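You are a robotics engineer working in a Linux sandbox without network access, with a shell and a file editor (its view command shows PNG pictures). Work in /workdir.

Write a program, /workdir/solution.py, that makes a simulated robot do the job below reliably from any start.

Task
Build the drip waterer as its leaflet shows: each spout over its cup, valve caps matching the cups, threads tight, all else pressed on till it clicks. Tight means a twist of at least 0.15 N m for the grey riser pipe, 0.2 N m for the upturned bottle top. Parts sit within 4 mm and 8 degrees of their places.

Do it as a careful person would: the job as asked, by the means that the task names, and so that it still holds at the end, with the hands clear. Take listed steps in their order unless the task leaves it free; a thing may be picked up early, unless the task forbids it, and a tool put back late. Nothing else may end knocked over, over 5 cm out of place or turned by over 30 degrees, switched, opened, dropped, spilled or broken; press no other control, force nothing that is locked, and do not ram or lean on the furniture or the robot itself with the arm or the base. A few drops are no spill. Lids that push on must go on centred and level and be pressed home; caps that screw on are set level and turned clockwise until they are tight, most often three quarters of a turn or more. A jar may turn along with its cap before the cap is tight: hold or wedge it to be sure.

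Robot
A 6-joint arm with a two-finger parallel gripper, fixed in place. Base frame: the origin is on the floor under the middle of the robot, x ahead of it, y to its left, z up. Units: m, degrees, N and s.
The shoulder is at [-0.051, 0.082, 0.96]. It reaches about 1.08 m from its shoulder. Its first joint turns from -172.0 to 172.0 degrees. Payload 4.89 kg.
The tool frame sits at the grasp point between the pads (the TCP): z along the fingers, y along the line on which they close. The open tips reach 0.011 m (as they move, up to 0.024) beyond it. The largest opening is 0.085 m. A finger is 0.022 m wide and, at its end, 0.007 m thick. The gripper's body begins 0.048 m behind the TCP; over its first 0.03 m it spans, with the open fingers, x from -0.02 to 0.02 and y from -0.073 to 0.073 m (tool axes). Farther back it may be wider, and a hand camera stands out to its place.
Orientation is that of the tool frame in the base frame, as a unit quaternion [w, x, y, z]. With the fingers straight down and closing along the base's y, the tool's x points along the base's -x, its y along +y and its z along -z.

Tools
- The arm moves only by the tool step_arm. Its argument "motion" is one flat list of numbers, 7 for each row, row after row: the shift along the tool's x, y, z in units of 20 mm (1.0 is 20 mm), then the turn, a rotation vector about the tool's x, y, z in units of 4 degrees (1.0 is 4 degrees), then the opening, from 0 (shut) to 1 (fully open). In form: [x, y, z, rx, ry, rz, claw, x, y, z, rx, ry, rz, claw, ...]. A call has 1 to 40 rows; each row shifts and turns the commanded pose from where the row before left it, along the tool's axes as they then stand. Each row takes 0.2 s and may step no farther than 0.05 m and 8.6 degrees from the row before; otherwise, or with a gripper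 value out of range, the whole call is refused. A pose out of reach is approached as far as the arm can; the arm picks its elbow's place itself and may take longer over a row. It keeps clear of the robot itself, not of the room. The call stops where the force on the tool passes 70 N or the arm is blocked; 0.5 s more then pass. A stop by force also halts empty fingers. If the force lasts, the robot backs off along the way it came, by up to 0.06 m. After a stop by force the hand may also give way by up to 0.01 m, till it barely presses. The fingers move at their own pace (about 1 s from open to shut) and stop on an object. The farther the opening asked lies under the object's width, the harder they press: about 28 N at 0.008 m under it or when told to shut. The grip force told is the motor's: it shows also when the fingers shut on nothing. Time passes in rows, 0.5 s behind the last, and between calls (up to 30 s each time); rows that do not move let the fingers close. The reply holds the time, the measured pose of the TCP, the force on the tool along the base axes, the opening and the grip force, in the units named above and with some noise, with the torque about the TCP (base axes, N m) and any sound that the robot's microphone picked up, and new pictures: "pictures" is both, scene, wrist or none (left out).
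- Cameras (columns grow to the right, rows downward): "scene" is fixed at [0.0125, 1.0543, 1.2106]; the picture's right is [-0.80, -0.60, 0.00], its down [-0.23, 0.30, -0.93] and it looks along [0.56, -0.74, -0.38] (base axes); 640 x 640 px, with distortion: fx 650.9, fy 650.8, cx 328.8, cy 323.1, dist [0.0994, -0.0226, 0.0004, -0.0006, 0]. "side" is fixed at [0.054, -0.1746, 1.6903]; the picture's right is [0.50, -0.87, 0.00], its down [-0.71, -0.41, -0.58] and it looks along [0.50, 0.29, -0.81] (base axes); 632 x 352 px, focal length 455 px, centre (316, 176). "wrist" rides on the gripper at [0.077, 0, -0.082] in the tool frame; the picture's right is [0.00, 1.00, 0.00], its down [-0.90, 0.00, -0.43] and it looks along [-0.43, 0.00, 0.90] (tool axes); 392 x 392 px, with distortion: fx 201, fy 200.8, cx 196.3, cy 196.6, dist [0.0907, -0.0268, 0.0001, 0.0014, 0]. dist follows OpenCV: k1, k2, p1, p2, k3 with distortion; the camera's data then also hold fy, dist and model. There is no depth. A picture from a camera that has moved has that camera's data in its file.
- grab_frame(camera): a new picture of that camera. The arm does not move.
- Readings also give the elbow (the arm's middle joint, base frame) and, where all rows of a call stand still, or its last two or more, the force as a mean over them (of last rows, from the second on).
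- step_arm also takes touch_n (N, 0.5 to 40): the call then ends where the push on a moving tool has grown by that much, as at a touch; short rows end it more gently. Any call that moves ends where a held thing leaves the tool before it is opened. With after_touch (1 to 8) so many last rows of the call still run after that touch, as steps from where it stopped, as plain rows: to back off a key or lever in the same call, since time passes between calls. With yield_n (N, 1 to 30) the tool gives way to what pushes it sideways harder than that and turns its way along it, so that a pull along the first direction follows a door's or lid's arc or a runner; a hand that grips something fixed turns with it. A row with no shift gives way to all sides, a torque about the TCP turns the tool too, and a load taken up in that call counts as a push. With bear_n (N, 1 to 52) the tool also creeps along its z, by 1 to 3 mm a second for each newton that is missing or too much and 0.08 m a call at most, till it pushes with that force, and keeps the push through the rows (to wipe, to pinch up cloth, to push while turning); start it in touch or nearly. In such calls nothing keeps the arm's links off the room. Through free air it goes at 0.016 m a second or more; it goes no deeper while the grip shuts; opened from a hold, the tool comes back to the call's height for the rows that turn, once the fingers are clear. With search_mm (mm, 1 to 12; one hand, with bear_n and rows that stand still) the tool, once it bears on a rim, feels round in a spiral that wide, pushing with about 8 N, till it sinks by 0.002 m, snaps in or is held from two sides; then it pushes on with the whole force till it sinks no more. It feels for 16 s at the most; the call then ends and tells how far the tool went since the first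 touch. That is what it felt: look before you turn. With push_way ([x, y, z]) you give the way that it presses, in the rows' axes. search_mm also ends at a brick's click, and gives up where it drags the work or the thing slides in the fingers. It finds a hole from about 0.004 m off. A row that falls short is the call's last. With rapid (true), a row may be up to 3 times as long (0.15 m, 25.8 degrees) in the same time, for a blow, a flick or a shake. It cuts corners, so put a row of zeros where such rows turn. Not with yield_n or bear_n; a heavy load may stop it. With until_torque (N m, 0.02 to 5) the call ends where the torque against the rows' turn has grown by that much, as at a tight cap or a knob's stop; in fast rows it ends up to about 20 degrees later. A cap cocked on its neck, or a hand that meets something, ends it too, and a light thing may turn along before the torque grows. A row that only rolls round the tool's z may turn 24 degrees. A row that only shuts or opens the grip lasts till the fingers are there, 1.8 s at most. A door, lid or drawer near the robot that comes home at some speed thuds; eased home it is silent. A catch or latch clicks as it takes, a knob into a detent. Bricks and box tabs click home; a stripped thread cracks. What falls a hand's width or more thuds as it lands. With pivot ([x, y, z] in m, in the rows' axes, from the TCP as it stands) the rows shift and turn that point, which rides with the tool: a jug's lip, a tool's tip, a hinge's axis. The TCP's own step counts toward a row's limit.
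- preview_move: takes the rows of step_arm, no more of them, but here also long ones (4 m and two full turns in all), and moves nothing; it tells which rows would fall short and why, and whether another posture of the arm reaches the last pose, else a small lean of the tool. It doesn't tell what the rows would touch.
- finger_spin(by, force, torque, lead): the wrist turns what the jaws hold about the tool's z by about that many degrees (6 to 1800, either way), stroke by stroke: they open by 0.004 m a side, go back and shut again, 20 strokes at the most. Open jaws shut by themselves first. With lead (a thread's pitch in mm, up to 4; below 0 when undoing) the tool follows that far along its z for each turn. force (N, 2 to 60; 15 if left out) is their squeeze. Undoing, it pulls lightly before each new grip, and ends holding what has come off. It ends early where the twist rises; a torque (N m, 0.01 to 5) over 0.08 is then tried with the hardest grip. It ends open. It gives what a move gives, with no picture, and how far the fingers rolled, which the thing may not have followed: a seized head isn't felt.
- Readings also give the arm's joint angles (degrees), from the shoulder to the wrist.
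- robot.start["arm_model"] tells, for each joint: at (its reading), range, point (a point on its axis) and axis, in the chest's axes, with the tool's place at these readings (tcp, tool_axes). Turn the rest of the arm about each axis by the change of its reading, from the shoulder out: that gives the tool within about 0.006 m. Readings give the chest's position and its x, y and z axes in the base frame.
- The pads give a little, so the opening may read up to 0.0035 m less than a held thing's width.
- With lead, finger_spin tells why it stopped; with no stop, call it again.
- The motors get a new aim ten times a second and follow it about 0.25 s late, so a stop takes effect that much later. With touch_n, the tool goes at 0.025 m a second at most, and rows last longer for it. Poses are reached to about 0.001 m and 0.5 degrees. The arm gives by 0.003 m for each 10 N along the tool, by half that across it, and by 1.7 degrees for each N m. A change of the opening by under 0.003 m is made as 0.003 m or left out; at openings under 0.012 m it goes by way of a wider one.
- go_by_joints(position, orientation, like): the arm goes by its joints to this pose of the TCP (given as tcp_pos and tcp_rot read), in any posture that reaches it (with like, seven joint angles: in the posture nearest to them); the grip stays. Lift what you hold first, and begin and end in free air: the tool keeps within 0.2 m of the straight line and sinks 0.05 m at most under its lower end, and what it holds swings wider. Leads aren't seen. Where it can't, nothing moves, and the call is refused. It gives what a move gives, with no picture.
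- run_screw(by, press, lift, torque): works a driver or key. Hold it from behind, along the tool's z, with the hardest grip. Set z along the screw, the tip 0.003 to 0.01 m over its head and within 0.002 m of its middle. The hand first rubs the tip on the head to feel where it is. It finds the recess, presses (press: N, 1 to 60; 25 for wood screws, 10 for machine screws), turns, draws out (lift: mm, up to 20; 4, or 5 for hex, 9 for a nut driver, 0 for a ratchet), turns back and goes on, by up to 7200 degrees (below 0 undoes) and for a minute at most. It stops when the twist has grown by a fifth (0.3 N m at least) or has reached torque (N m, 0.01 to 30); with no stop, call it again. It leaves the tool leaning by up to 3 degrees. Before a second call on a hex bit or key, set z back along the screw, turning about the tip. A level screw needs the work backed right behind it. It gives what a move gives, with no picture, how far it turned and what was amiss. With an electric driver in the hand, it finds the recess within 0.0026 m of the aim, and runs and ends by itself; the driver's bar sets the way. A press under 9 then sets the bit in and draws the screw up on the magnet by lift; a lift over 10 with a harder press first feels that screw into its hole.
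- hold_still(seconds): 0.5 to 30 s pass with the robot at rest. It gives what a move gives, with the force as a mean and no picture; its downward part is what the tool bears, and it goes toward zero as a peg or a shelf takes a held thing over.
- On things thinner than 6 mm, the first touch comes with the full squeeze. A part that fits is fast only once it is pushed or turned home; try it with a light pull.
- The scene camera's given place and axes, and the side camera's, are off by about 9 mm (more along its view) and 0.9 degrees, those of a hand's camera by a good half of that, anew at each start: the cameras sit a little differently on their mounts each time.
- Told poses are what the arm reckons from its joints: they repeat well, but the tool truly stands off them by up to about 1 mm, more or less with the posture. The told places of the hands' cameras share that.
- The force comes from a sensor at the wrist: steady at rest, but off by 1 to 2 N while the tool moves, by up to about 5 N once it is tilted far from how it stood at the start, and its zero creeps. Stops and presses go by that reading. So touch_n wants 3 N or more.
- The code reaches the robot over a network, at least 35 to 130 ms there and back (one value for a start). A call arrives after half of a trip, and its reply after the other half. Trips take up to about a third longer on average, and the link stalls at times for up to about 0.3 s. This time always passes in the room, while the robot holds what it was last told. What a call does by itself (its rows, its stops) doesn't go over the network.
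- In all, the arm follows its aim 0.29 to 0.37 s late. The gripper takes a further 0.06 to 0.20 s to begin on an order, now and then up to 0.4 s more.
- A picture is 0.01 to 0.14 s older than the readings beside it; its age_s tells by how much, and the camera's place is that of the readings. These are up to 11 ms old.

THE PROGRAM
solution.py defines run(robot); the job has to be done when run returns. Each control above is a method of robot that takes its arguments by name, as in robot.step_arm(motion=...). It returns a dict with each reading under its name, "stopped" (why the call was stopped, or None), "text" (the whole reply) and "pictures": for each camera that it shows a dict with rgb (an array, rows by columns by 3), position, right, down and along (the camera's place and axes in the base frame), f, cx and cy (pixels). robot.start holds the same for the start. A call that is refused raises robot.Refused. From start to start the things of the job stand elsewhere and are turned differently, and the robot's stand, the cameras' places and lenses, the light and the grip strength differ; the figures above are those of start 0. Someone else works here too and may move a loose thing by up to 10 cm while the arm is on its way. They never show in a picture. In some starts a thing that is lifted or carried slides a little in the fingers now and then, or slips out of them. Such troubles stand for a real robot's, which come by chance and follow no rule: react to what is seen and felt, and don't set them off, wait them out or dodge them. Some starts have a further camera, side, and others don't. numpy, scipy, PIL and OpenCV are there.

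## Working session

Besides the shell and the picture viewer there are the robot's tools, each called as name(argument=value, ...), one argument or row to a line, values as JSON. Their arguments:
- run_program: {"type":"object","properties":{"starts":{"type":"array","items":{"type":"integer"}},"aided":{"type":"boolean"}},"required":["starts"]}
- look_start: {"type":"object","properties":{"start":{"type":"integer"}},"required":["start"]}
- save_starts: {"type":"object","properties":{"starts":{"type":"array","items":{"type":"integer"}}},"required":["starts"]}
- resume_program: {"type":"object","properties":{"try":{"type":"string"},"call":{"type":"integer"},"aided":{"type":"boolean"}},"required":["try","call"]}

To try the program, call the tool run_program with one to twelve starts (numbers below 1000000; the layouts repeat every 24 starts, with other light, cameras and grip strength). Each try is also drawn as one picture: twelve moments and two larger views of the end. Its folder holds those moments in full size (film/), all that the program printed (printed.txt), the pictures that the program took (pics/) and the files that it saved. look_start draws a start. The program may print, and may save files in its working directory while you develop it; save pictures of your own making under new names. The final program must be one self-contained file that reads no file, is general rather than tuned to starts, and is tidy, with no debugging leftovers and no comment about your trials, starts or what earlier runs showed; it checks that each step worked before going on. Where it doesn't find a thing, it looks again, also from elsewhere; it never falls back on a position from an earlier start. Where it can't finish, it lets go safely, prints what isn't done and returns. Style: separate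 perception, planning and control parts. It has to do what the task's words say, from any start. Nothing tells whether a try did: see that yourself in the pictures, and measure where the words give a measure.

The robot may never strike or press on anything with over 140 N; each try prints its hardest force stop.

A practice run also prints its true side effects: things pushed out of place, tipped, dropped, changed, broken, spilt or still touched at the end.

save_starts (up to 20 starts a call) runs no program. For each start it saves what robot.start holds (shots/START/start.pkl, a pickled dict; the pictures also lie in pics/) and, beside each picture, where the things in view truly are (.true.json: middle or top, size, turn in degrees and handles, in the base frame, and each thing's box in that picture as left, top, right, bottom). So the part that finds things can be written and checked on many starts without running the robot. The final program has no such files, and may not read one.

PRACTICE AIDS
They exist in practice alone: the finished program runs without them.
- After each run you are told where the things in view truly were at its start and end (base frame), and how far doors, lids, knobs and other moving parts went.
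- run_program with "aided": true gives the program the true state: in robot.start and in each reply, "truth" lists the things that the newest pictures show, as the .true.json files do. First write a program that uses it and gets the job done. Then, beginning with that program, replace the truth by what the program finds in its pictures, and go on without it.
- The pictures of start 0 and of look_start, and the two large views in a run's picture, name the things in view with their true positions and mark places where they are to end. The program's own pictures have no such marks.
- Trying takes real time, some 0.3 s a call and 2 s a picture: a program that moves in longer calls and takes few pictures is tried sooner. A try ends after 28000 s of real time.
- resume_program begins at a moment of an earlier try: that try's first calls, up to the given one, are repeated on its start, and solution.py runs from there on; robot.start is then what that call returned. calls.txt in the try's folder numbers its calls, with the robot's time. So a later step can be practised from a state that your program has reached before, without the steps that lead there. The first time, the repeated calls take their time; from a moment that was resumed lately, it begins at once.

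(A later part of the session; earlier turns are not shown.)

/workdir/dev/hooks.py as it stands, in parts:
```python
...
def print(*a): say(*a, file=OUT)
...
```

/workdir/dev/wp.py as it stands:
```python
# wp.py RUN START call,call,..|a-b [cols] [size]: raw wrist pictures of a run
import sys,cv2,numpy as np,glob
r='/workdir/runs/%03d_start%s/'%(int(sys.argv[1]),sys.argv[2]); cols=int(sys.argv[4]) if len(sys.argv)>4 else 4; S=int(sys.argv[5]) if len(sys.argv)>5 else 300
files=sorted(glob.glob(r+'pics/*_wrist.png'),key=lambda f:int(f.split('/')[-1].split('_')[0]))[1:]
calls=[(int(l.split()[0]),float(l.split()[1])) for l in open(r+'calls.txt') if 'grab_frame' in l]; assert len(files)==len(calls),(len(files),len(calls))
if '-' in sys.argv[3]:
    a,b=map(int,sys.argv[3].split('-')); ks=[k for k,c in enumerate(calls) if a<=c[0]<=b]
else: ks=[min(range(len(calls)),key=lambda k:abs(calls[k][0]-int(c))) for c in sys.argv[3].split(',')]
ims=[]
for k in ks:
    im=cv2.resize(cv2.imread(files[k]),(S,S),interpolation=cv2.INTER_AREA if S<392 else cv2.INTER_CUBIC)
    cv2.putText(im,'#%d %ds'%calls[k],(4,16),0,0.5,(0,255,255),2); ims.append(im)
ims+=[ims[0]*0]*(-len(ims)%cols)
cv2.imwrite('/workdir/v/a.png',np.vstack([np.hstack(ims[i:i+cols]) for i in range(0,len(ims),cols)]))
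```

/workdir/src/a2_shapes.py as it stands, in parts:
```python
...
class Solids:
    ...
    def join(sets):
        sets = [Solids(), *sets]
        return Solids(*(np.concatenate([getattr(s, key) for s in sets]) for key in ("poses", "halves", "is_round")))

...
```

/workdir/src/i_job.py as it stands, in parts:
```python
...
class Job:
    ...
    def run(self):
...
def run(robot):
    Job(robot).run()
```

run_program(
  starts=[264,265,266,267,268,269,270,271,272,273,274,275],
)

```text
start 264: the program ran to its end; ended at 1415 s after 678 calls; force stops 0; side effects: none; picture: runs/059_start264/film.png
truly, at the start (base frame, m): slate waterer base middle [0.62, 0.204, 0.749], turned -92.0 degrees; red succulent cup middle [0.406, -0.097, 0.757], turned 76.0 degrees; orange strainer middle [0.645, 0.45, 0.74], turned -66.0 degrees; blue succulent cup middle [0.413, 0.014, 0.757], turned -83.0 degrees; white succulent cup middle [0.418, 0.495, 0.757], turned -23.0 degrees; yellow succulent cup middle [0.529, 0.538, 0.757], turned -82.0 degrees; blue valve cap middle [0.5, 0.162, 0.73], turned -142.0 degrees; yellow valve cap middle [0.359, 0.239, 0.73], turned -57.0 degrees; copper spout middle [0.619, -0.139, 0.787], turned 160.0 degrees; copper spout middle [0.562, -0.119, 0.787], turned 160.0 degrees; copper spout middle [0.675, -0.16, 0.787], turned 160.0 degrees; white valve cap middle [0.458, 0.239, 0.73], turned 160.0 degrees; copper spout middle [0.732, -0.18, 0.787], turned 160.0 degrees; black drain cap middle [0.4, 0.162, 0.73], turned -84.0 degrees; grey riser pipe middle [0.465, 0.345, 0.735], turned -44.0 degrees; red valve cap middle [0.422, 0.088, 0.73], turned 96.0 degrees
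truly, at the end (base frame, m): slate waterer base middle [0.621, 0.204, 0.749], turned -92.0 degrees; red succulent cup middle [0.574, 0.296, 0.775], turned -151.0 degrees; orange strainer middle [0.683, 0.367, 0.87], turned -103.0 degrees; blue succulent cup middle [0.568, 0.146, 0.775], turned -154.0 degrees; white succulent cup middle [0.566, 0.072, 0.775], turned -153.0 degrees; yellow succulent cup middle [0.57, 0.221, 0.775], turned -152.0 degrees; blue valve cap middle [0.674, 0.147, 0.775], turned -160.0 degrees; yellow valve cap middle [0.677, 0.222, 0.775], turned -60.0 degrees; copper spout middle [0.608, 0.149, 0.82], turned -91.0 degrees; copper spout middle [0.605, 0.075, 0.82], turned -92.0 degrees; copper spout middle [0.611, 0.224, 0.82], turned -92.0 degrees; white valve cap middle [0.672, 0.072, 0.775], turned 136.0 degrees; copper spout middle [0.614, 0.299, 0.82], turned -91.0 degrees; black drain cap middle [0.67, 0.024, 0.774], turned -97.0 degrees; grey riser pipe middle [0.683, 0.367, 0.819], turned 134.0 degrees; red valve cap middle [0.68, 0.297, 0.775], turned 111.0 degrees
bottle top: it is no longer where it was
The waterer is built.

start 265: the program ran to its end; ended at 1296 s after 645 calls; force stops 0; side effects: none; picture: runs/059_start265/film.png
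truly, at the start (base frame, m): slate waterer base middle [0.651, 0.246, 0.749], turned -91.0 degrees; red succulent cup middle [0.522, -0.132, 0.757], turned -153.0 degrees; orange strainer middle [0.429, 0.573, 0.74], turned 70.0 degrees; blue succulent cup middle [0.449, 0.191, 0.757], turned 63.0 degrees; white succulent cup middle [0.466, 0.458, 0.757], turned -97.0 degrees; yellow succulent cup middle [0.512, 0.581, 0.757], turned -143.0 degrees; blue valve cap middle [0.441, 0.681, 0.73], turned 64.0 degrees; yellow valve cap middle [0.852, 0.271, 0.73], turned -131.0 degrees; copper spout middle [0.727, -0.105, 0.787], turned 148.0 degrees; copper spout middle [0.676, -0.073, 0.787], turned 148.0 degrees; copper spout middle [0.777, -0.137, 0.787], turned 148.0 degrees; white valve cap middle [0.462, 0.291, 0.73], turned -9.0 degrees; copper spout middle [0.828, -0.169, 0.787], turned 148.0 degrees; black drain cap middle [0.814, 0.192, 0.73], turned 52.0 degrees; grey riser pipe middle [0.593, 0.544, 0.735], turned 68.0 degrees; red valve cap middle [0.781, 0.254, 0.73], turned -118.0 degrees
truly, at the end (base frame, m): slate waterer base middle [0.651, 0.246, 0.749], turned -91.0 degrees; red succulent cup middle [0.604, 0.338, 0.775], turned -152.0 degrees; orange strainer middle [0.71, 0.411, 0.87], turned 47.0 degrees; blue succulent cup middle [0.6, 0.187, 0.775], turned -150.0 degrees; white succulent cup middle [0.599, 0.112, 0.775], turned -150.0 degrees; yellow succulent cup middle [0.602, 0.263, 0.775], turned -150.0 degrees; blue valve cap middle [0.706, 0.19, 0.775], turned 19.0 degrees; yellow valve cap middle [0.708, 0.265, 0.775], turned -150.0 degrees; copper spout middle [0.64, 0.192, 0.82], turned -91.0 degrees; copper spout middle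 [0.638, 0.116, 0.82], turned -90.0 degrees; copper spout middle [0.641, 0.267, 0.82], turned -91.0 degrees; white valve cap middle [0.705, 0.115, 0.775], turned -26.0 degrees; copper spout middle [0.643, 0.341, 0.82], turned -91.0 degrees; black drain cap middle [0.704, 0.067, 0.774], turned 54.0 degrees; grey riser pipe middle [0.711, 0.41, 0.819], turned -165.0 degrees; red valve cap middle [0.709, 0.34, 0.775], turned -120.0 degrees
The waterer is built.

start 266: the program ran to its end; ended at 1283 s after 630 calls; force stops 0; side effects: none; picture: runs/059_start266/film.png
truly, at the start (base frame, m): slate waterer base middle [0.618, 0.296, 0.749], turned -83.0 degrees; red succulent cup middle [0.447, 0.191, 0.757], turned -38.0 degrees; orange strainer middle [0.502, 0.607, 0.728], turned -98.0 degrees; blue succulent cup middle [0.515, -0.005, 0.757], turned 77.0 degrees; white succulent cup middle [0.448, 0.535, 0.757], turned 58.0 degrees; yellow succulent cup middle [0.439, 0.369, 0.757], turned 142.0 degrees; blue valve cap middle [0.621, 0.709, 0.73], turned 19.0 degrees; yellow valve cap middle [0.413, 0.03, 0.73], turned 16.0 degrees; copper spout middle [0.699, -0.033, 0.787], turned 164.0 degrees; copper spout middle [0.642, -0.016, 0.787], turned 164.0 degrees; copper spout middle [0.757, -0.05, 0.787], turned 164.0 degrees; white valve cap middle [0.835, 0.296, 0.73], turned 113.0 degrees; copper spout middle [0.814, -0.067, 0.787], turned 164.0 degrees; black drain cap middle [0.418, 0.095, 0.73], turned 8.0 degrees; grey riser pipe middle [0.463, 0.701, 0.735], turned -86.0 degrees; red valve cap middle [0.764, 0.312, 0.73], turned -146.0 degrees
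truly, at the end (base frame, m): slate waterer base middle [0.618, 0.296, 0.749], turned -82.0 degrees; red succulent cup middle [0.556, 0.38, 0.775], turned -144.0 degrees; orange strainer middle [0.653, 0.467, 0.87], turned -92.0 degrees; blue succulent cup middle [0.576, 0.231, 0.775], turned -143.0 degrees; white succulent cup middle [0.587, 0.157, 0.775], turned -143.0 degrees; yellow succulent cup middle [0.567, 0.305, 0.775], turned -142.0 degrees; blue valve cap middle [0.681, 0.249, 0.775], turned -33.0 degrees; yellow valve cap middle [0.671, 0.323, 0.775], turned 55.0 degrees; copper spout middle [0.615, 0.24, 0.82], turned -82.0 degrees; copper spout middle [0.625, 0.166, 0.82], turned -83.0 degrees; copper spout middle [0.605, 0.314, 0.82], turned -82.0 degrees; white valve cap middle [0.691, 0.175, 0.775], turned 109.0 degrees; copper spout middle [0.596, 0.388, 0.82], turned -80.0 degrees; black drain cap middle [0.697, 0.127, 0.774], turned 17.0 degrees; grey riser pipe middle [0.652, 0.467, 0.819], turned -38.0 degrees; red valve cap middle [0.661, 0.398, 0.775], turned -131.0 degrees
The waterer is built.

start 267: the program ran to its end; ended at 1285 s after 641 calls; force stops 0; side effects: none; picture: runs/059_start267/film.png
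truly, at the start (base frame, m): slate waterer base middle [0.478, 0.182, 0.749], turned -99.0 degrees; red succulent cup middle [0.274, 0.09, 0.757], turned 148.0 degrees; orange strainer middle [0.563, 0.423, 0.74], turned -29.0 degrees; blue succulent cup middle [0.337, -0.154, 0.757], turned -119.0 degrees; white succulent cup middle [0.299, 0.384, 0.757], turned 46.0 degrees; yellow succulent cup middle [0.485, 0.572, 0.757], turned -93.0 degrees; blue valve cap middle [0.262, 0.173, 0.73], turned 18.0 degrees; yellow valve cap middle [0.276, 0.263, 0.73], turned 123.0 degrees; copper spout middle [0.532, -0.142, 0.787], turned -175.0 degrees; copper spout middle [0.472, -0.147, 0.787], turned -175.0 degrees; copper spout middle [0.591, -0.136, 0.787], turned -175.0 degrees; white valve cap middle [0.32, -0.036, 0.73], turned -82.0 degrees; copper spout middle [0.651, -0.131, 0.787], turned -175.0 degrees; black drain cap middle [0.277, -0.073, 0.73], turned -93.0 degrees; grey riser pipe middle [0.433, 0.473, 0.735], turned 178.0 degrees; red valve cap middle [0.625, 0.179, 0.73], turned -15.0 degrees
truly, at the end (base frame, m): slate waterer base middle [0.478, 0.183, 0.749], turned -99.0 degrees; red succulent cup middle [0.443, 0.28, 0.775], turned -158.0 degrees; orange strainer middle [0.558, 0.338, 0.87], turned -46.0 degrees; blue succulent cup middle [0.42, 0.131, 0.775], turned -160.0 degrees; white succulent cup middle [0.409, 0.057, 0.775], turned -156.0 degrees; yellow succulent cup middle [0.431, 0.205, 0.775], turned -158.0 degrees; blue valve cap middle [0.525, 0.12, 0.775], turned -2.0 degrees; yellow valve cap middle [0.536, 0.194, 0.775], turned 99.0 degrees; copper spout middle [0.459, 0.13, 0.82], turned -98.0 degrees; copper spout middle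 [0.448, 0.056, 0.82], turned -98.0 degrees; copper spout middle [0.47, 0.204, 0.82], turned -99.0 degrees; white valve cap middle [0.514, 0.046, 0.776], turned -49.0 degrees; copper spout middle [0.482, 0.278, 0.82], turned -98.0 degrees; black drain cap middle [0.507, -0.002, 0.774], turned -42.0 degrees; grey riser pipe middle [0.558, 0.338, 0.819], turned 60.0 degrees; red valve cap middle [0.548, 0.268, 0.775], turned 5.0 degrees
The waterer is built.

start 268: the program ran to its end; ended at 1485 s after 755 calls; force stops 0; side effects: none; picture: runs/059_start268/film.png
truly, at the start (base frame, m): slate waterer base middle [0.565, 0.172, 0.749], turned -91.0 degrees; red succulent cup middle [0.384, -0.074, 0.757], turned 145.0 degrees; orange strainer middle [0.591, 0.618, 0.74], turned -124.0 degrees; blue succulent cup middle [0.373, -0.209, 0.757], turned 94.0 degrees; white succulent cup middle [0.454, 0.448, 0.757], turned -6.0 degrees; yellow succulent cup middle [0.358, 0.534, 0.757], turned -177.0 degrees; blue valve cap middle [0.45, 0.308, 0.73], turned 25.0 degrees; yellow valve cap middle [0.754, 0.176, 0.73], turned -148.0 degrees; copper spout middle [0.56, -0.174, 0.787], turned 165.0 degrees; copper spout middle [0.502, -0.158, 0.787], turned 165.0 degrees; copper spout middle [0.618, -0.189, 0.787], turned 165.0 degrees; white valve cap middle [0.376, 0.242, 0.73], turned 111.0 degrees; copper spout middle [0.676, -0.205, 0.787], turned 165.0 degrees; black drain cap middle [0.388, 0.357, 0.73], turned 24.0 degrees; grey riser pipe middle [0.501, 0.516, 0.775], turned -59.0 degrees; red valve cap middle [0.433, 0.2, 0.73], turned -89.0 degrees
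truly, at the end (base frame, m): slate waterer base middle [0.565, 0.172, 0.749], turned -91.0 degrees; red succulent cup middle [0.518, 0.263, 0.775], turned -146.0 degrees; orange strainer middle [0.624, 0.336, 0.87], turned -162.0 degrees; blue succulent cup middle [0.514, 0.113, 0.775], turned -152.0 degrees; white succulent cup middle [0.513, 0.039, 0.775], turned -154.0 degrees; yellow succulent cup middle [0.517, 0.189, 0.775], turned -150.0 degrees; blue valve cap middle [0.62, 0.116, 0.775], turned 9.0 degrees; yellow valve cap middle [0.622, 0.191, 0.775], turned -150.0 degrees; copper spout middle [0.553, 0.117, 0.82], turned -91.0 degrees; copper spout middle [0.552, 0.042, 0.82], turned -91.0 degrees; copper spout middle [0.555, 0.192, 0.82], turned -92.0 degrees; white valve cap middle [0.618, 0.041, 0.775], turned 77.0 degrees; copper spout middle [0.557, 0.267, 0.82], turned -91.0 degrees; black drain cap middle [0.617, -0.007, 0.774], turned -9.0 degrees; grey riser pipe middle [0.625, 0.336, 0.819], turned -82.0 degrees; red valve cap middle [0.623, 0.266, 0.775], turned 122.0 degrees
white cup: it slipped out of the fingers
red valve cap: it is not there to be pressed
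The waterer is built.

start 269: the program ran to its end; ended at 1407 s after 696 calls; force stops 0; side effects: none; picture: runs/059_start269/film.png
truly, at the start (base frame, m): slate waterer base middle [0.665, 0.255, 0.749], turned -87.0 degrees; red succulent cup middle [0.547, -0.015, 0.757], turned 21.0 degrees; orange strainer middle [0.673, 0.638, 0.745], turned -170.0 degrees; blue succulent cup middle [0.497, 0.135, 0.757], turned -40.0 degrees; white succulent cup middle [0.46, 0.302, 0.757], turned 63.0 degrees; yellow succulent cup middle [0.447, 0.593, 0.757], turned -126.0 degrees; blue valve cap middle [0.53, 0.416, 0.73], turned 48.0 degrees; yellow valve cap middle [0.486, 0.475, 0.73], turned -163.0 degrees; copper spout middle [0.762, -0.11, 0.787], turned 176.0 degrees; copper spout middle [0.702, -0.106, 0.787], turned 176.0 degrees; copper spout middle [0.822, -0.114, 0.787], turned 176.0 degrees; white valve cap middle [0.446, 0.406, 0.73], turned -20.0 degrees; copper spout middle [0.882, -0.118, 0.787], turned 176.0 degrees; black drain cap middle [0.539, 0.212, 0.73], turned -67.0 degrees; grey riser pipe middle [0.596, 0.571, 0.735], turned 62.0 degrees; red valve cap middle [0.537, 0.342, 0.73], turned -146.0 degrees
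truly, at the end (base frame, m): slate waterer base middle [0.665, 0.255, 0.749], turned -88.0 degrees; red succulent cup middle [0.613, 0.342, 0.775], turned -146.0 degrees; orange strainer middle [0.714, 0.422, 0.87], turned -154.0 degrees; blue succulent cup middle [0.618, 0.193, 0.775], turned -148.0 degrees; white succulent cup middle [0.622, 0.118, 0.775], turned -147.0 degrees; yellow succulent cup middle [0.615, 0.268, 0.775], turned -148.0 degrees; blue valve cap middle [0.724, 0.202, 0.775], turned 17.0 degrees; yellow valve cap middle [0.72, 0.277, 0.775], turned 180.0 degrees; copper spout middle [0.654, 0.275, 0.82], turned -89.0 degrees; copper spout middle [0.651, 0.35, 0.82], turned -90.0 degrees; copper spout middle [0.657, 0.2, 0.82], turned -88.0 degrees; white valve cap middle [0.727, 0.127, 0.775], turned -54.0 degrees; copper spout middle [0.66, 0.124, 0.82], turned -87.0 degrees; black drain cap middle [0.729, 0.079, 0.774], turned -78.0 degrees; grey riser pipe middle [0.714, 0.422, 0.819], turned 147.0 degrees; red valve cap middle [0.717, 0.352, 0.775], turned -101.0 degrees
The waterer is built.

start 270: the program ran to its end; ended at 1352 s after 649 calls; force stops 0; side effects: none; picture: runs/059_start270/film.png
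truly, at the start (base frame, m): slate waterer base middle [0.706, 0.287, 0.749], turned -91.0 degrees; red succulent cup middle [0.952, 0.109, 0.757], turned 7.0 degrees; orange strainer middle [0.592, 0.658, 0.74], turned -17.0 degrees; blue succulent cup middle [0.55, 0.246, 0.757], turned 120.0 degrees; white succulent cup middle [0.661, 0.561, 0.757], turned -11.0 degrees; yellow succulent cup middle [0.517, 0.629, 0.757], turned -80.0 degrees; blue valve cap middle [0.516, 0.151, 0.73], turned 16.0 degrees; yellow valve cap middle [0.545, 0.051, 0.73], turned -23.0 degrees; copper spout middle [0.692, -0.056, 0.787], turned 159.0 degrees; copper spout middle [0.636, -0.034, 0.787], turned 159.0 degrees; copper spout middle [0.748, -0.077, 0.787], turned 159.0 degrees; white valve cap middle [0.586, 0.603, 0.73], turned 50.0 degrees; copper spout middle [0.804, -0.099, 0.787], turned 159.0 degrees; black drain cap middle [0.838, 0.227, 0.73], turned -15.0 degrees; grey riser pipe middle [0.499, 0.388, 0.735], turned -38.0 degrees; red valve cap middle [0.588, 0.441, 0.73], turned 64.0 degrees
truly, at the end (base frame, m): slate waterer base middle [0.707, 0.287, 0.749], turned -91.0 degrees; red succulent cup middle [0.659, 0.378, 0.775], turned -149.0 degrees; orange strainer middle [0.764, 0.452, 0.87], turned -40.0 degrees; blue succulent cup middle [0.656, 0.229, 0.775], turned -149.0 degrees; white succulent cup middle [0.655, 0.154, 0.775], turned -152.0 degrees; yellow succulent cup middle [0.657, 0.303, 0.775], turned -151.0 degrees; blue valve cap middle [0.762, 0.232, 0.775], turned 31.0 degrees; yellow valve cap middle [0.763, 0.307, 0.775], turned 6.0 degrees; copper spout middle [0.695, 0.233, 0.82], turned -92.0 degrees; copper spout middle [0.695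, 0.157, 0.82], turned -90.0 degrees; copper spout middle [0.696, 0.307, 0.82], turned -91.0 degrees; white valve cap middle [0.761, 0.157, 0.775], turned 14.0 degrees; copper spout middle [0.697, 0.382, 0.82], turned -90.0 degrees; black drain cap middle [0.761, 0.109, 0.774], turned -45.0 degrees; grey riser pipe middle [0.764, 0.452, 0.819], turned 165.0 degrees; red valve cap middle [0.763, 0.382, 0.775], turned 45.0 degrees
The waterer is built.

start 271: the program ran to its end; ended at 1351 s after 686 calls; force stops 0; side effects: none; picture: runs/059_start271/film.png
truly, at the start (base frame, m): slate waterer base middle [0.555, 0.25, 0.749], turned -90.0 degrees; red succulent cup middle [0.317, 0.05, 0.757], turned -80.0 degrees; orange strainer middle [0.476, 0.531, 0.74], turned 138.0 degrees; blue succulent cup middle [0.389, -0.126, 0.757], turned 25.0 degrees; white succulent cup middle [0.462, 0.601, 0.757], turned 1.0 degrees; yellow succulent cup middle [0.338, 0.47, 0.757], turned 172.0 degrees; blue valve cap middle [0.412, 0.39, 0.73], turned 173.0 degrees; yellow valve cap middle [0.424, 0.045, 0.73], turned -125.0 degrees; copper spout middle [0.582, -0.123, 0.787], turned -150.0 degrees; copper spout middle [0.53, -0.153, 0.787], turned -150.0 degrees; copper spout middle [0.635, -0.094, 0.787], turned -150.0 degrees; white valve cap middle [0.749, 0.288, 0.73], turned 64.0 degrees; copper spout middle [0.687, -0.064, 0.787], turned -150.0 degrees; black drain cap middle [0.395, 0.136, 0.73], turned 71.0 degrees; grey riser pipe middle [0.394, 0.279, 0.735], turned 164.0 degrees; red valve cap middle [0.418, 0.207, 0.73], turned -156.0 degrees
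truly, at the end (base frame, m): slate waterer base middle [0.555, 0.25, 0.749], turned -90.0 degrees; red succulent cup middle [0.505, 0.341, 0.775], turned -152.0 degrees; orange strainer middle [0.611, 0.416, 0.87], turned 126.0 degrees; blue succulent cup middle [0.505, 0.191, 0.775], turned -148.0 degrees; white succulent cup middle [0.505, 0.116, 0.775], turned -151.0 degrees; yellow succulent cup middle [0.505, 0.266, 0.775], turned -150.0 degrees; blue valve cap middle [0.611, 0.195, 0.775], turned 143.0 degrees; yellow valve cap middle [0.611, 0.27, 0.775], turned -96.0 degrees; copper spout middle [0.544, 0.195, 0.82], turned -90.0 degrees; copper spout middle [0.544, 0.12, 0.82], turned -89.0 degrees; copper spout middle [0.544, 0.27, 0.82], turned -89.0 degrees; white valve cap middle [0.611, 0.12, 0.775], turned 120.0 degrees; copper spout middle [0.544, 0.345, 0.82], turned -89.0 degrees; black drain cap middle [0.611, 0.072, 0.774], turned 71.0 degrees; grey riser pipe middle [0.61, 0.415, 0.819], turned -47.0 degrees; red valve cap middle [0.61, 0.345, 0.775], turned -158.0 degrees
red cup: it slipped out of the fingers
The waterer is built.

start 272: the program ran to its end; ended at 1242 s after 625 calls; force stops 0; side effects: none; picture: runs/059_start272/film.png
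truly, at the start (base frame, m): slate waterer base middle [0.705, 0.25, 0.749], turned -90.0 degrees; red succulent cup middle [0.531, 0.177, 0.757], turned 41.0 degrees; orange strainer middle [0.547, 0.447, 0.74], turned 20.0 degrees; blue succulent cup middle [0.502, -0.07, 0.757], turned -89.0 degrees; white succulent cup middle [0.487, 0.529, 0.757], turned 171.0 degrees; yellow succulent cup middle [0.673, 0.656, 0.757], turned 130.0 degrees; blue valve cap middle [0.505, 0.392, 0.73], turned 131.0 degrees; yellow valve cap middle [0.516, 0.046, 0.73], turned 9.0 degrees; copper spout middle [0.806, -0.1, 0.787], turned 175.0 degrees; copper spout middle [0.746, -0.095, 0.787], turned 175.0 degrees; copper spout middle [0.866, -0.105, 0.787], turned 175.0 degrees; white valve cap middle [0.577, 0.25, 0.73], turned 84.0 degrees; copper spout middle [0.925, -0.111, 0.787], turned 175.0 degrees; black drain cap middle [0.589, 0.44, 0.73], turned 104.0 degrees; grey riser pipe middle [0.589, 0.552, 0.735], turned -88.0 degrees; red valve cap middle [0.903, 0.224, 0.73], turned 46.0 degrees
truly, at the end (base frame, m): slate waterer base middle [0.705, 0.25, 0.749], turned -90.0 degrees; red succulent cup middle [0.655, 0.34, 0.775], turned -150.0 degrees; orange strainer middle [0.761, 0.416, 0.87], turned -3.0 degrees; blue succulent cup middle [0.656, 0.19, 0.775], turned -150.0 degrees; white succulent cup middle [0.655, 0.116, 0.775], turned -149.0 degrees; yellow succulent cup middle [0.656, 0.265, 0.775], turned -148.0 degrees; blue valve cap middle [0.761, 0.195, 0.775], turned 98.0 degrees; yellow valve cap middle [0.761, 0.27, 0.775], turned 43.0 degrees; copper spout middle [0.694, 0.27, 0.82], turned -91.0 degrees; copper spout middle [0.694, 0.345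, 0.82], turned -91.0 degrees; copper spout middle [0.694, 0.195, 0.82], turned -91.0 degrees; white valve cap middle [0.761, 0.12, 0.775], turned 73.0 degrees; copper spout middle [0.694, 0.12, 0.82], turned -90.0 degrees; black drain cap middle [0.761, 0.072, 0.774], turned 85.0 degrees; grey riser pipe middle [0.761, 0.415, 0.819], turned -57.0 degrees; red valve cap middle [0.761, 0.345, 0.775], turned 59.0 degrees
The waterer is built.

start 273: the program ran to its end; ended at 1348 s after 675 calls; force stops 0; side effects: none; picture: runs/059_start273/film.png
truly, at the start (base frame, m): slate waterer base middle [0.648, 0.169, 0.749], turned -92.0 degrees; red succulent cup middle [0.487, -0.084, 0.757], turned -81.0 degrees; orange strainer middle [0.56, 0.598, 0.74], turned -174.0 degrees; blue succulent cup middle [0.476, -0.194, 0.757], turned -115.0 degrees; white succulent cup middle [0.568, 0.491, 0.757], turned 126.0 degrees; yellow succulent cup middle [0.455, 0.559, 0.757], turned 80.0 degrees; blue valve cap middle [0.523, 0.409, 0.73], turned 176.0 degrees; yellow valve cap middle [0.821, 0.172, 0.73], turned 69.0 degrees; copper spout middle [0.692, -0.166, 0.787], turned -180.0 degrees; copper spout middle [0.632, -0.166, 0.787], turned -180.0 degrees; copper spout middle [0.752, -0.166, 0.787], turned -180.0 degrees; white valve cap middle [0.492, 0.267, 0.73], turned -8.0 degrees; copper spout middle [0.812, -0.165, 0.787], turned -180.0 degrees; black drain cap middle [0.405, 0.28, 0.73], turned -28.0 degrees; grey riser pipe middle [0.427, 0.343, 0.735], turned 8.0 degrees; red valve cap middle [0.479, 0.115, 0.73], turned 116.0 degrees
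truly, at the end (base frame, m): slate waterer base middle [0.648, 0.169, 0.749], turned -92.0 degrees; red succulent cup middle [0.601, 0.262, 0.775], turned -155.0 degrees; orange strainer middle [0.71, 0.332, 0.87], turned 144.0 degrees; blue succulent cup middle [0.596, 0.112, 0.775], turned -153.0 degrees; white succulent cup middle [0.593, 0.036, 0.775], turned -151.0 degrees; yellow succulent cup middle [0.599, 0.187, 0.775], turned -153.0 degrees; blue valve cap middle [0.701, 0.112, 0.775], turned 143.0 degrees; yellow valve cap middle [0.704, 0.187, 0.775], turned 66.0 degrees; copper spout middle [0.635, 0.114, 0.82], turned -92.0 degrees; copper spout middle [0.632, 0.039, 0.82], turned -92.0 degrees; copper spout middle [0.638, 0.189, 0.82], turned -92.0 degrees; white valve cap middle [0.698, 0.037, 0.775], turned -33.0 degrees; copper spout middle [0.641, 0.265, 0.82], turned -92.0 degrees; black drain cap middle [0.696, -0.011, 0.774], turned -53.0 degrees; grey riser pipe middle [0.71, 0.332, 0.819], turned 169.0 degrees; red valve cap middle [0.707, 0.262, 0.775], turned 128.0 degrees
white cup: it is no longer where it was
The waterer is built.

start 274: the program ran to its end; ended at 1442 s after 732 calls; force stops 0; side effects: none; picture: runs/059_start274/film.png
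truly, at the start (base frame, m): slate waterer base middle [0.583, 0.233, 0.749], turned -95.0 degrees; red succulent cup middle [0.407, 0.098, 0.757], turned 136.0 degrees; orange strainer middle [0.463, 0.397, 0.74], turned -78.0 degrees; blue succulent cup middle [0.447, -0.116, 0.757], turned 114.0 degrees; white succulent cup middle [0.406, 0.522, 0.757], turned 152.0 degrees; yellow succulent cup middle [0.458, 0.62, 0.757], turned -169.0 degrees; blue valve cap middle [0.362, 0.285, 0.73], turned -25.0 degrees; yellow valve cap middle [0.401, 0.331, 0.73], turned 149.0 degrees; copper spout middle [0.613, -0.112, 0.787], turned -172.0 degrees; copper spout middle [0.553, -0.12, 0.787], turned -172.0 degrees; copper spout middle [0.672, -0.104, 0.787], turned -172.0 degrees; white valve cap middle [0.745, 0.263, 0.73], turned 48.0 degrees; copper spout middle [0.732, -0.095, 0.787], turned -172.0 degrees; black drain cap middle [0.779, 0.116, 0.73], turned 46.0 degrees; grey riser pipe middle [0.664, 0.48, 0.735], turned -27.0 degrees; red valve cap middle [0.413, 0.194, 0.73], turned 14.0 degrees
truly, at the end (base frame, m): slate waterer base middle [0.583, 0.233, 0.749], turned -95.0 degrees; red succulent cup middle [0.543, 0.327, 0.775], turned -152.0 degrees; blue succulent cup middle [0.528, 0.178, 0.775], turned -155.0 degrees; white succulent cup middle [0.521, 0.103, 0.775], turned -154.0 degrees; yellow succulent cup middle [0.536, 0.253, 0.775], turned -154.0 degrees; blue valve cap middle [0.634, 0.173, 0.775], turned -41.0 degrees; yellow valve cap middle [0.641, 0.248, 0.775], turned 178.0 degrees; copper spout middle [0.568, 0.179, 0.82], turned -95.0 degrees; copper spout middle [0.561, 0.104, 0.82], turned -94.0 degrees; copper spout middle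 [0.574, 0.254, 0.82], turned -95.0 degrees; white valve cap middle [0.628, 0.099, 0.775], turned 27.0 degrees; copper spout middle [0.581, 0.328, 0.82], turned -94.0 degrees; black drain cap middle [0.623, 0.051, 0.774], turned 42.0 degrees; grey riser pipe middle [0.654, 0.393, 0.819], turned -174.0 degrees; red valve cap middle [0.647, 0.323, 0.775], turned 22.0 degrees; upturned bottle top middle [0.654, 0.393, 0.925], turned -148.0 degrees
yellow valve cap: the fingers did not get hold of it
The waterer is built.

start 275: the program ran to its end; ended at 1346 s after 693 calls; force stops 0; side effects: none; picture: runs/059_start275/film.png
truly, at the start (base frame, m): slate waterer base middle [0.608, 0.197, 0.749], turned -91.0 degrees; red succulent cup middle [0.425, -0.087, 0.757], turned -178.0 degrees; orange strainer middle [0.358, 0.479, 0.74], turned -91.0 degrees; blue succulent cup middle [0.455, 0.09, 0.757], turned -88.0 degrees; white succulent cup middle [0.531, 0.479, 0.757], turned 10.0 degrees; yellow succulent cup middle [0.458, 0.238, 0.757], turned 64.0 degrees; blue valve cap middle [0.75, 0.155, 0.73], turned 160.0 degrees; yellow valve cap middle [0.355, 0.063, 0.73], turned -177.0 degrees; copper spout middle [0.574, -0.121, 0.787], turned 178.0 degrees; copper spout middle [0.514, -0.119, 0.787], turned 178.0 degrees; copper spout middle [0.634, -0.123, 0.787], turned 178.0 degrees; white valve cap middle [0.456, 0.022, 0.73], turned -75.0 degrees; copper spout middle [0.694, -0.125, 0.787], turned 178.0 degrees; black drain cap middle [0.793, 0.077, 0.73], turned 81.0 degrees; grey riser pipe middle [0.573, 0.584, 0.735], turned 95.0 degrees; red valve cap middle [0.438, 0.336, 0.73], turned -55.0 degrees
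truly, at the end (base frame, m): slate waterer base middle [0.608, 0.197, 0.749], turned -91.0 degrees; red succulent cup middle [0.559, 0.288, 0.775], turned -152.0 degrees; orange strainer middle [0.668, 0.362, 0.87], turned -130.0 degrees; blue succulent cup middle [0.558, 0.139, 0.775], turned -153.0 degrees; white succulent cup middle [0.556, 0.064, 0.775], turned -152.0 degrees; yellow succulent cup middle [0.559, 0.214, 0.775], turned -151.0 degrees; blue valve cap middle [0.663, 0.141, 0.775], turned 160.0 degrees; yellow valve cap middle [0.665, 0.216, 0.775], turned -161.0 degrees; copper spout middle [0.596, 0.142, 0.82], turned -91.0 degrees; copper spout middle [0.595, 0.068, 0.82], turned -92.0 degrees; copper spout middle [0.598, 0.217, 0.82], turned -91.0 degrees; white valve cap middle [0.661, 0.066, 0.775], turned -58.0 degrees; copper spout middle [0.6, 0.291, 0.82], turned -89.0 degrees; black drain cap middle [0.66, 0.018, 0.774], turned 80.0 degrees; grey riser pipe middle [0.668, 0.361, 0.819], turned 163.0 degrees; red valve cap middle [0.666, 0.291, 0.775], turned -71.0 degrees
yellow valve cap: the fingers did not get hold of it
The waterer is built.
```

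```bash
cd /workdir; cat dev/ends.py; python dev/ends.py 59
```

```text
import sys,glob,cv2,numpy as np
ims=[]
for d in sorted(glob.glob('/workdir/runs/%03d_start*'%int(sys.argv[1]))):
    im=cv2.imread(d+'/film.png'); a=im[600:1000,120:520].copy()
    f=sorted(glob.glob(d+'/film/*'))
    cv2.putText(a,d[-3:],(4,20),0,0.7,(0,255,255),2); ims.append(cv2.resize(a,(320,320),interpolation=cv2.INTER_AREA))
ims+=[ims[0]*0]*(-len(ims)%4)
cv2.imwrite('/workdir/v/a.png',np.vstack([np.hstack(ims[i:i+4]) for i in range(0,len(ims),4)]))
```

View /workdir/v/a.png

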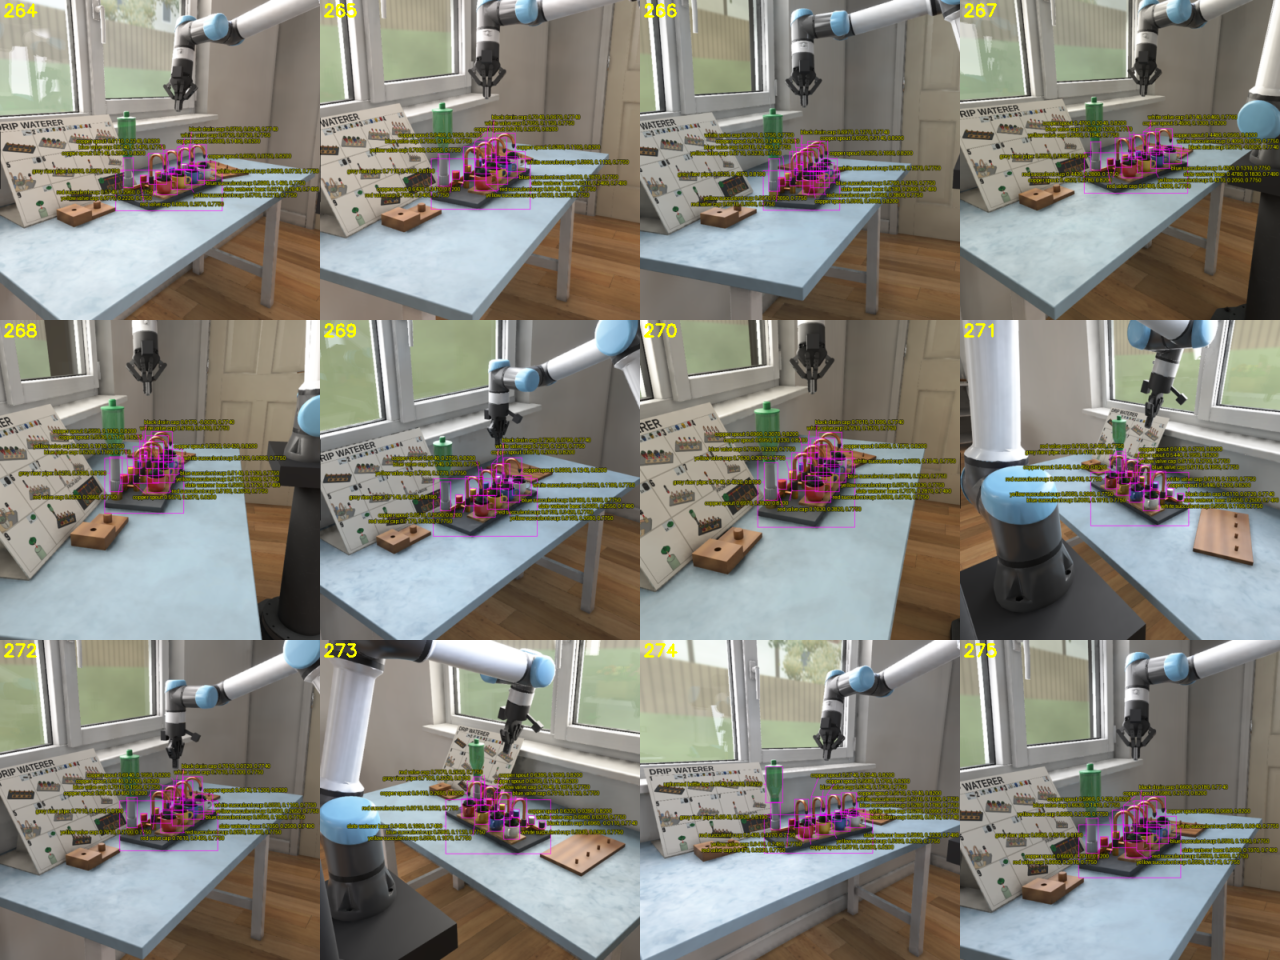

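```bash
cd /workdir; python - <<'E'
import subprocess,cv2,numpy as np
def strip(run,start,calls):
    subprocess.run(['python','dev/wp.py',str(run),str(start),calls,'6','230']); return cv2.imread('v/a.png')
def frames(start):
    return [int(l.split()[0]) for l in open(f'runs/059_start{start}/calls.txt') if 'grab_frame' in l]
f=frames(274); a=strip(59,274,','.join(map(str,f[-24:-12])))
f=[c for c in frames(268) if 215<c<330]; print(f); b=strip(59,268,','.join(map(str,f[6:24])))
cv2.imwrite('v/a.png',np.vstack([a,b]))
E
```

```text
[217, 220, 223, 230, 242, 245, 248, 251, 254, 257, 260, 273, 276, 279, 282, 295, 298, 301, 304, 311, 323, 326, 329]
```

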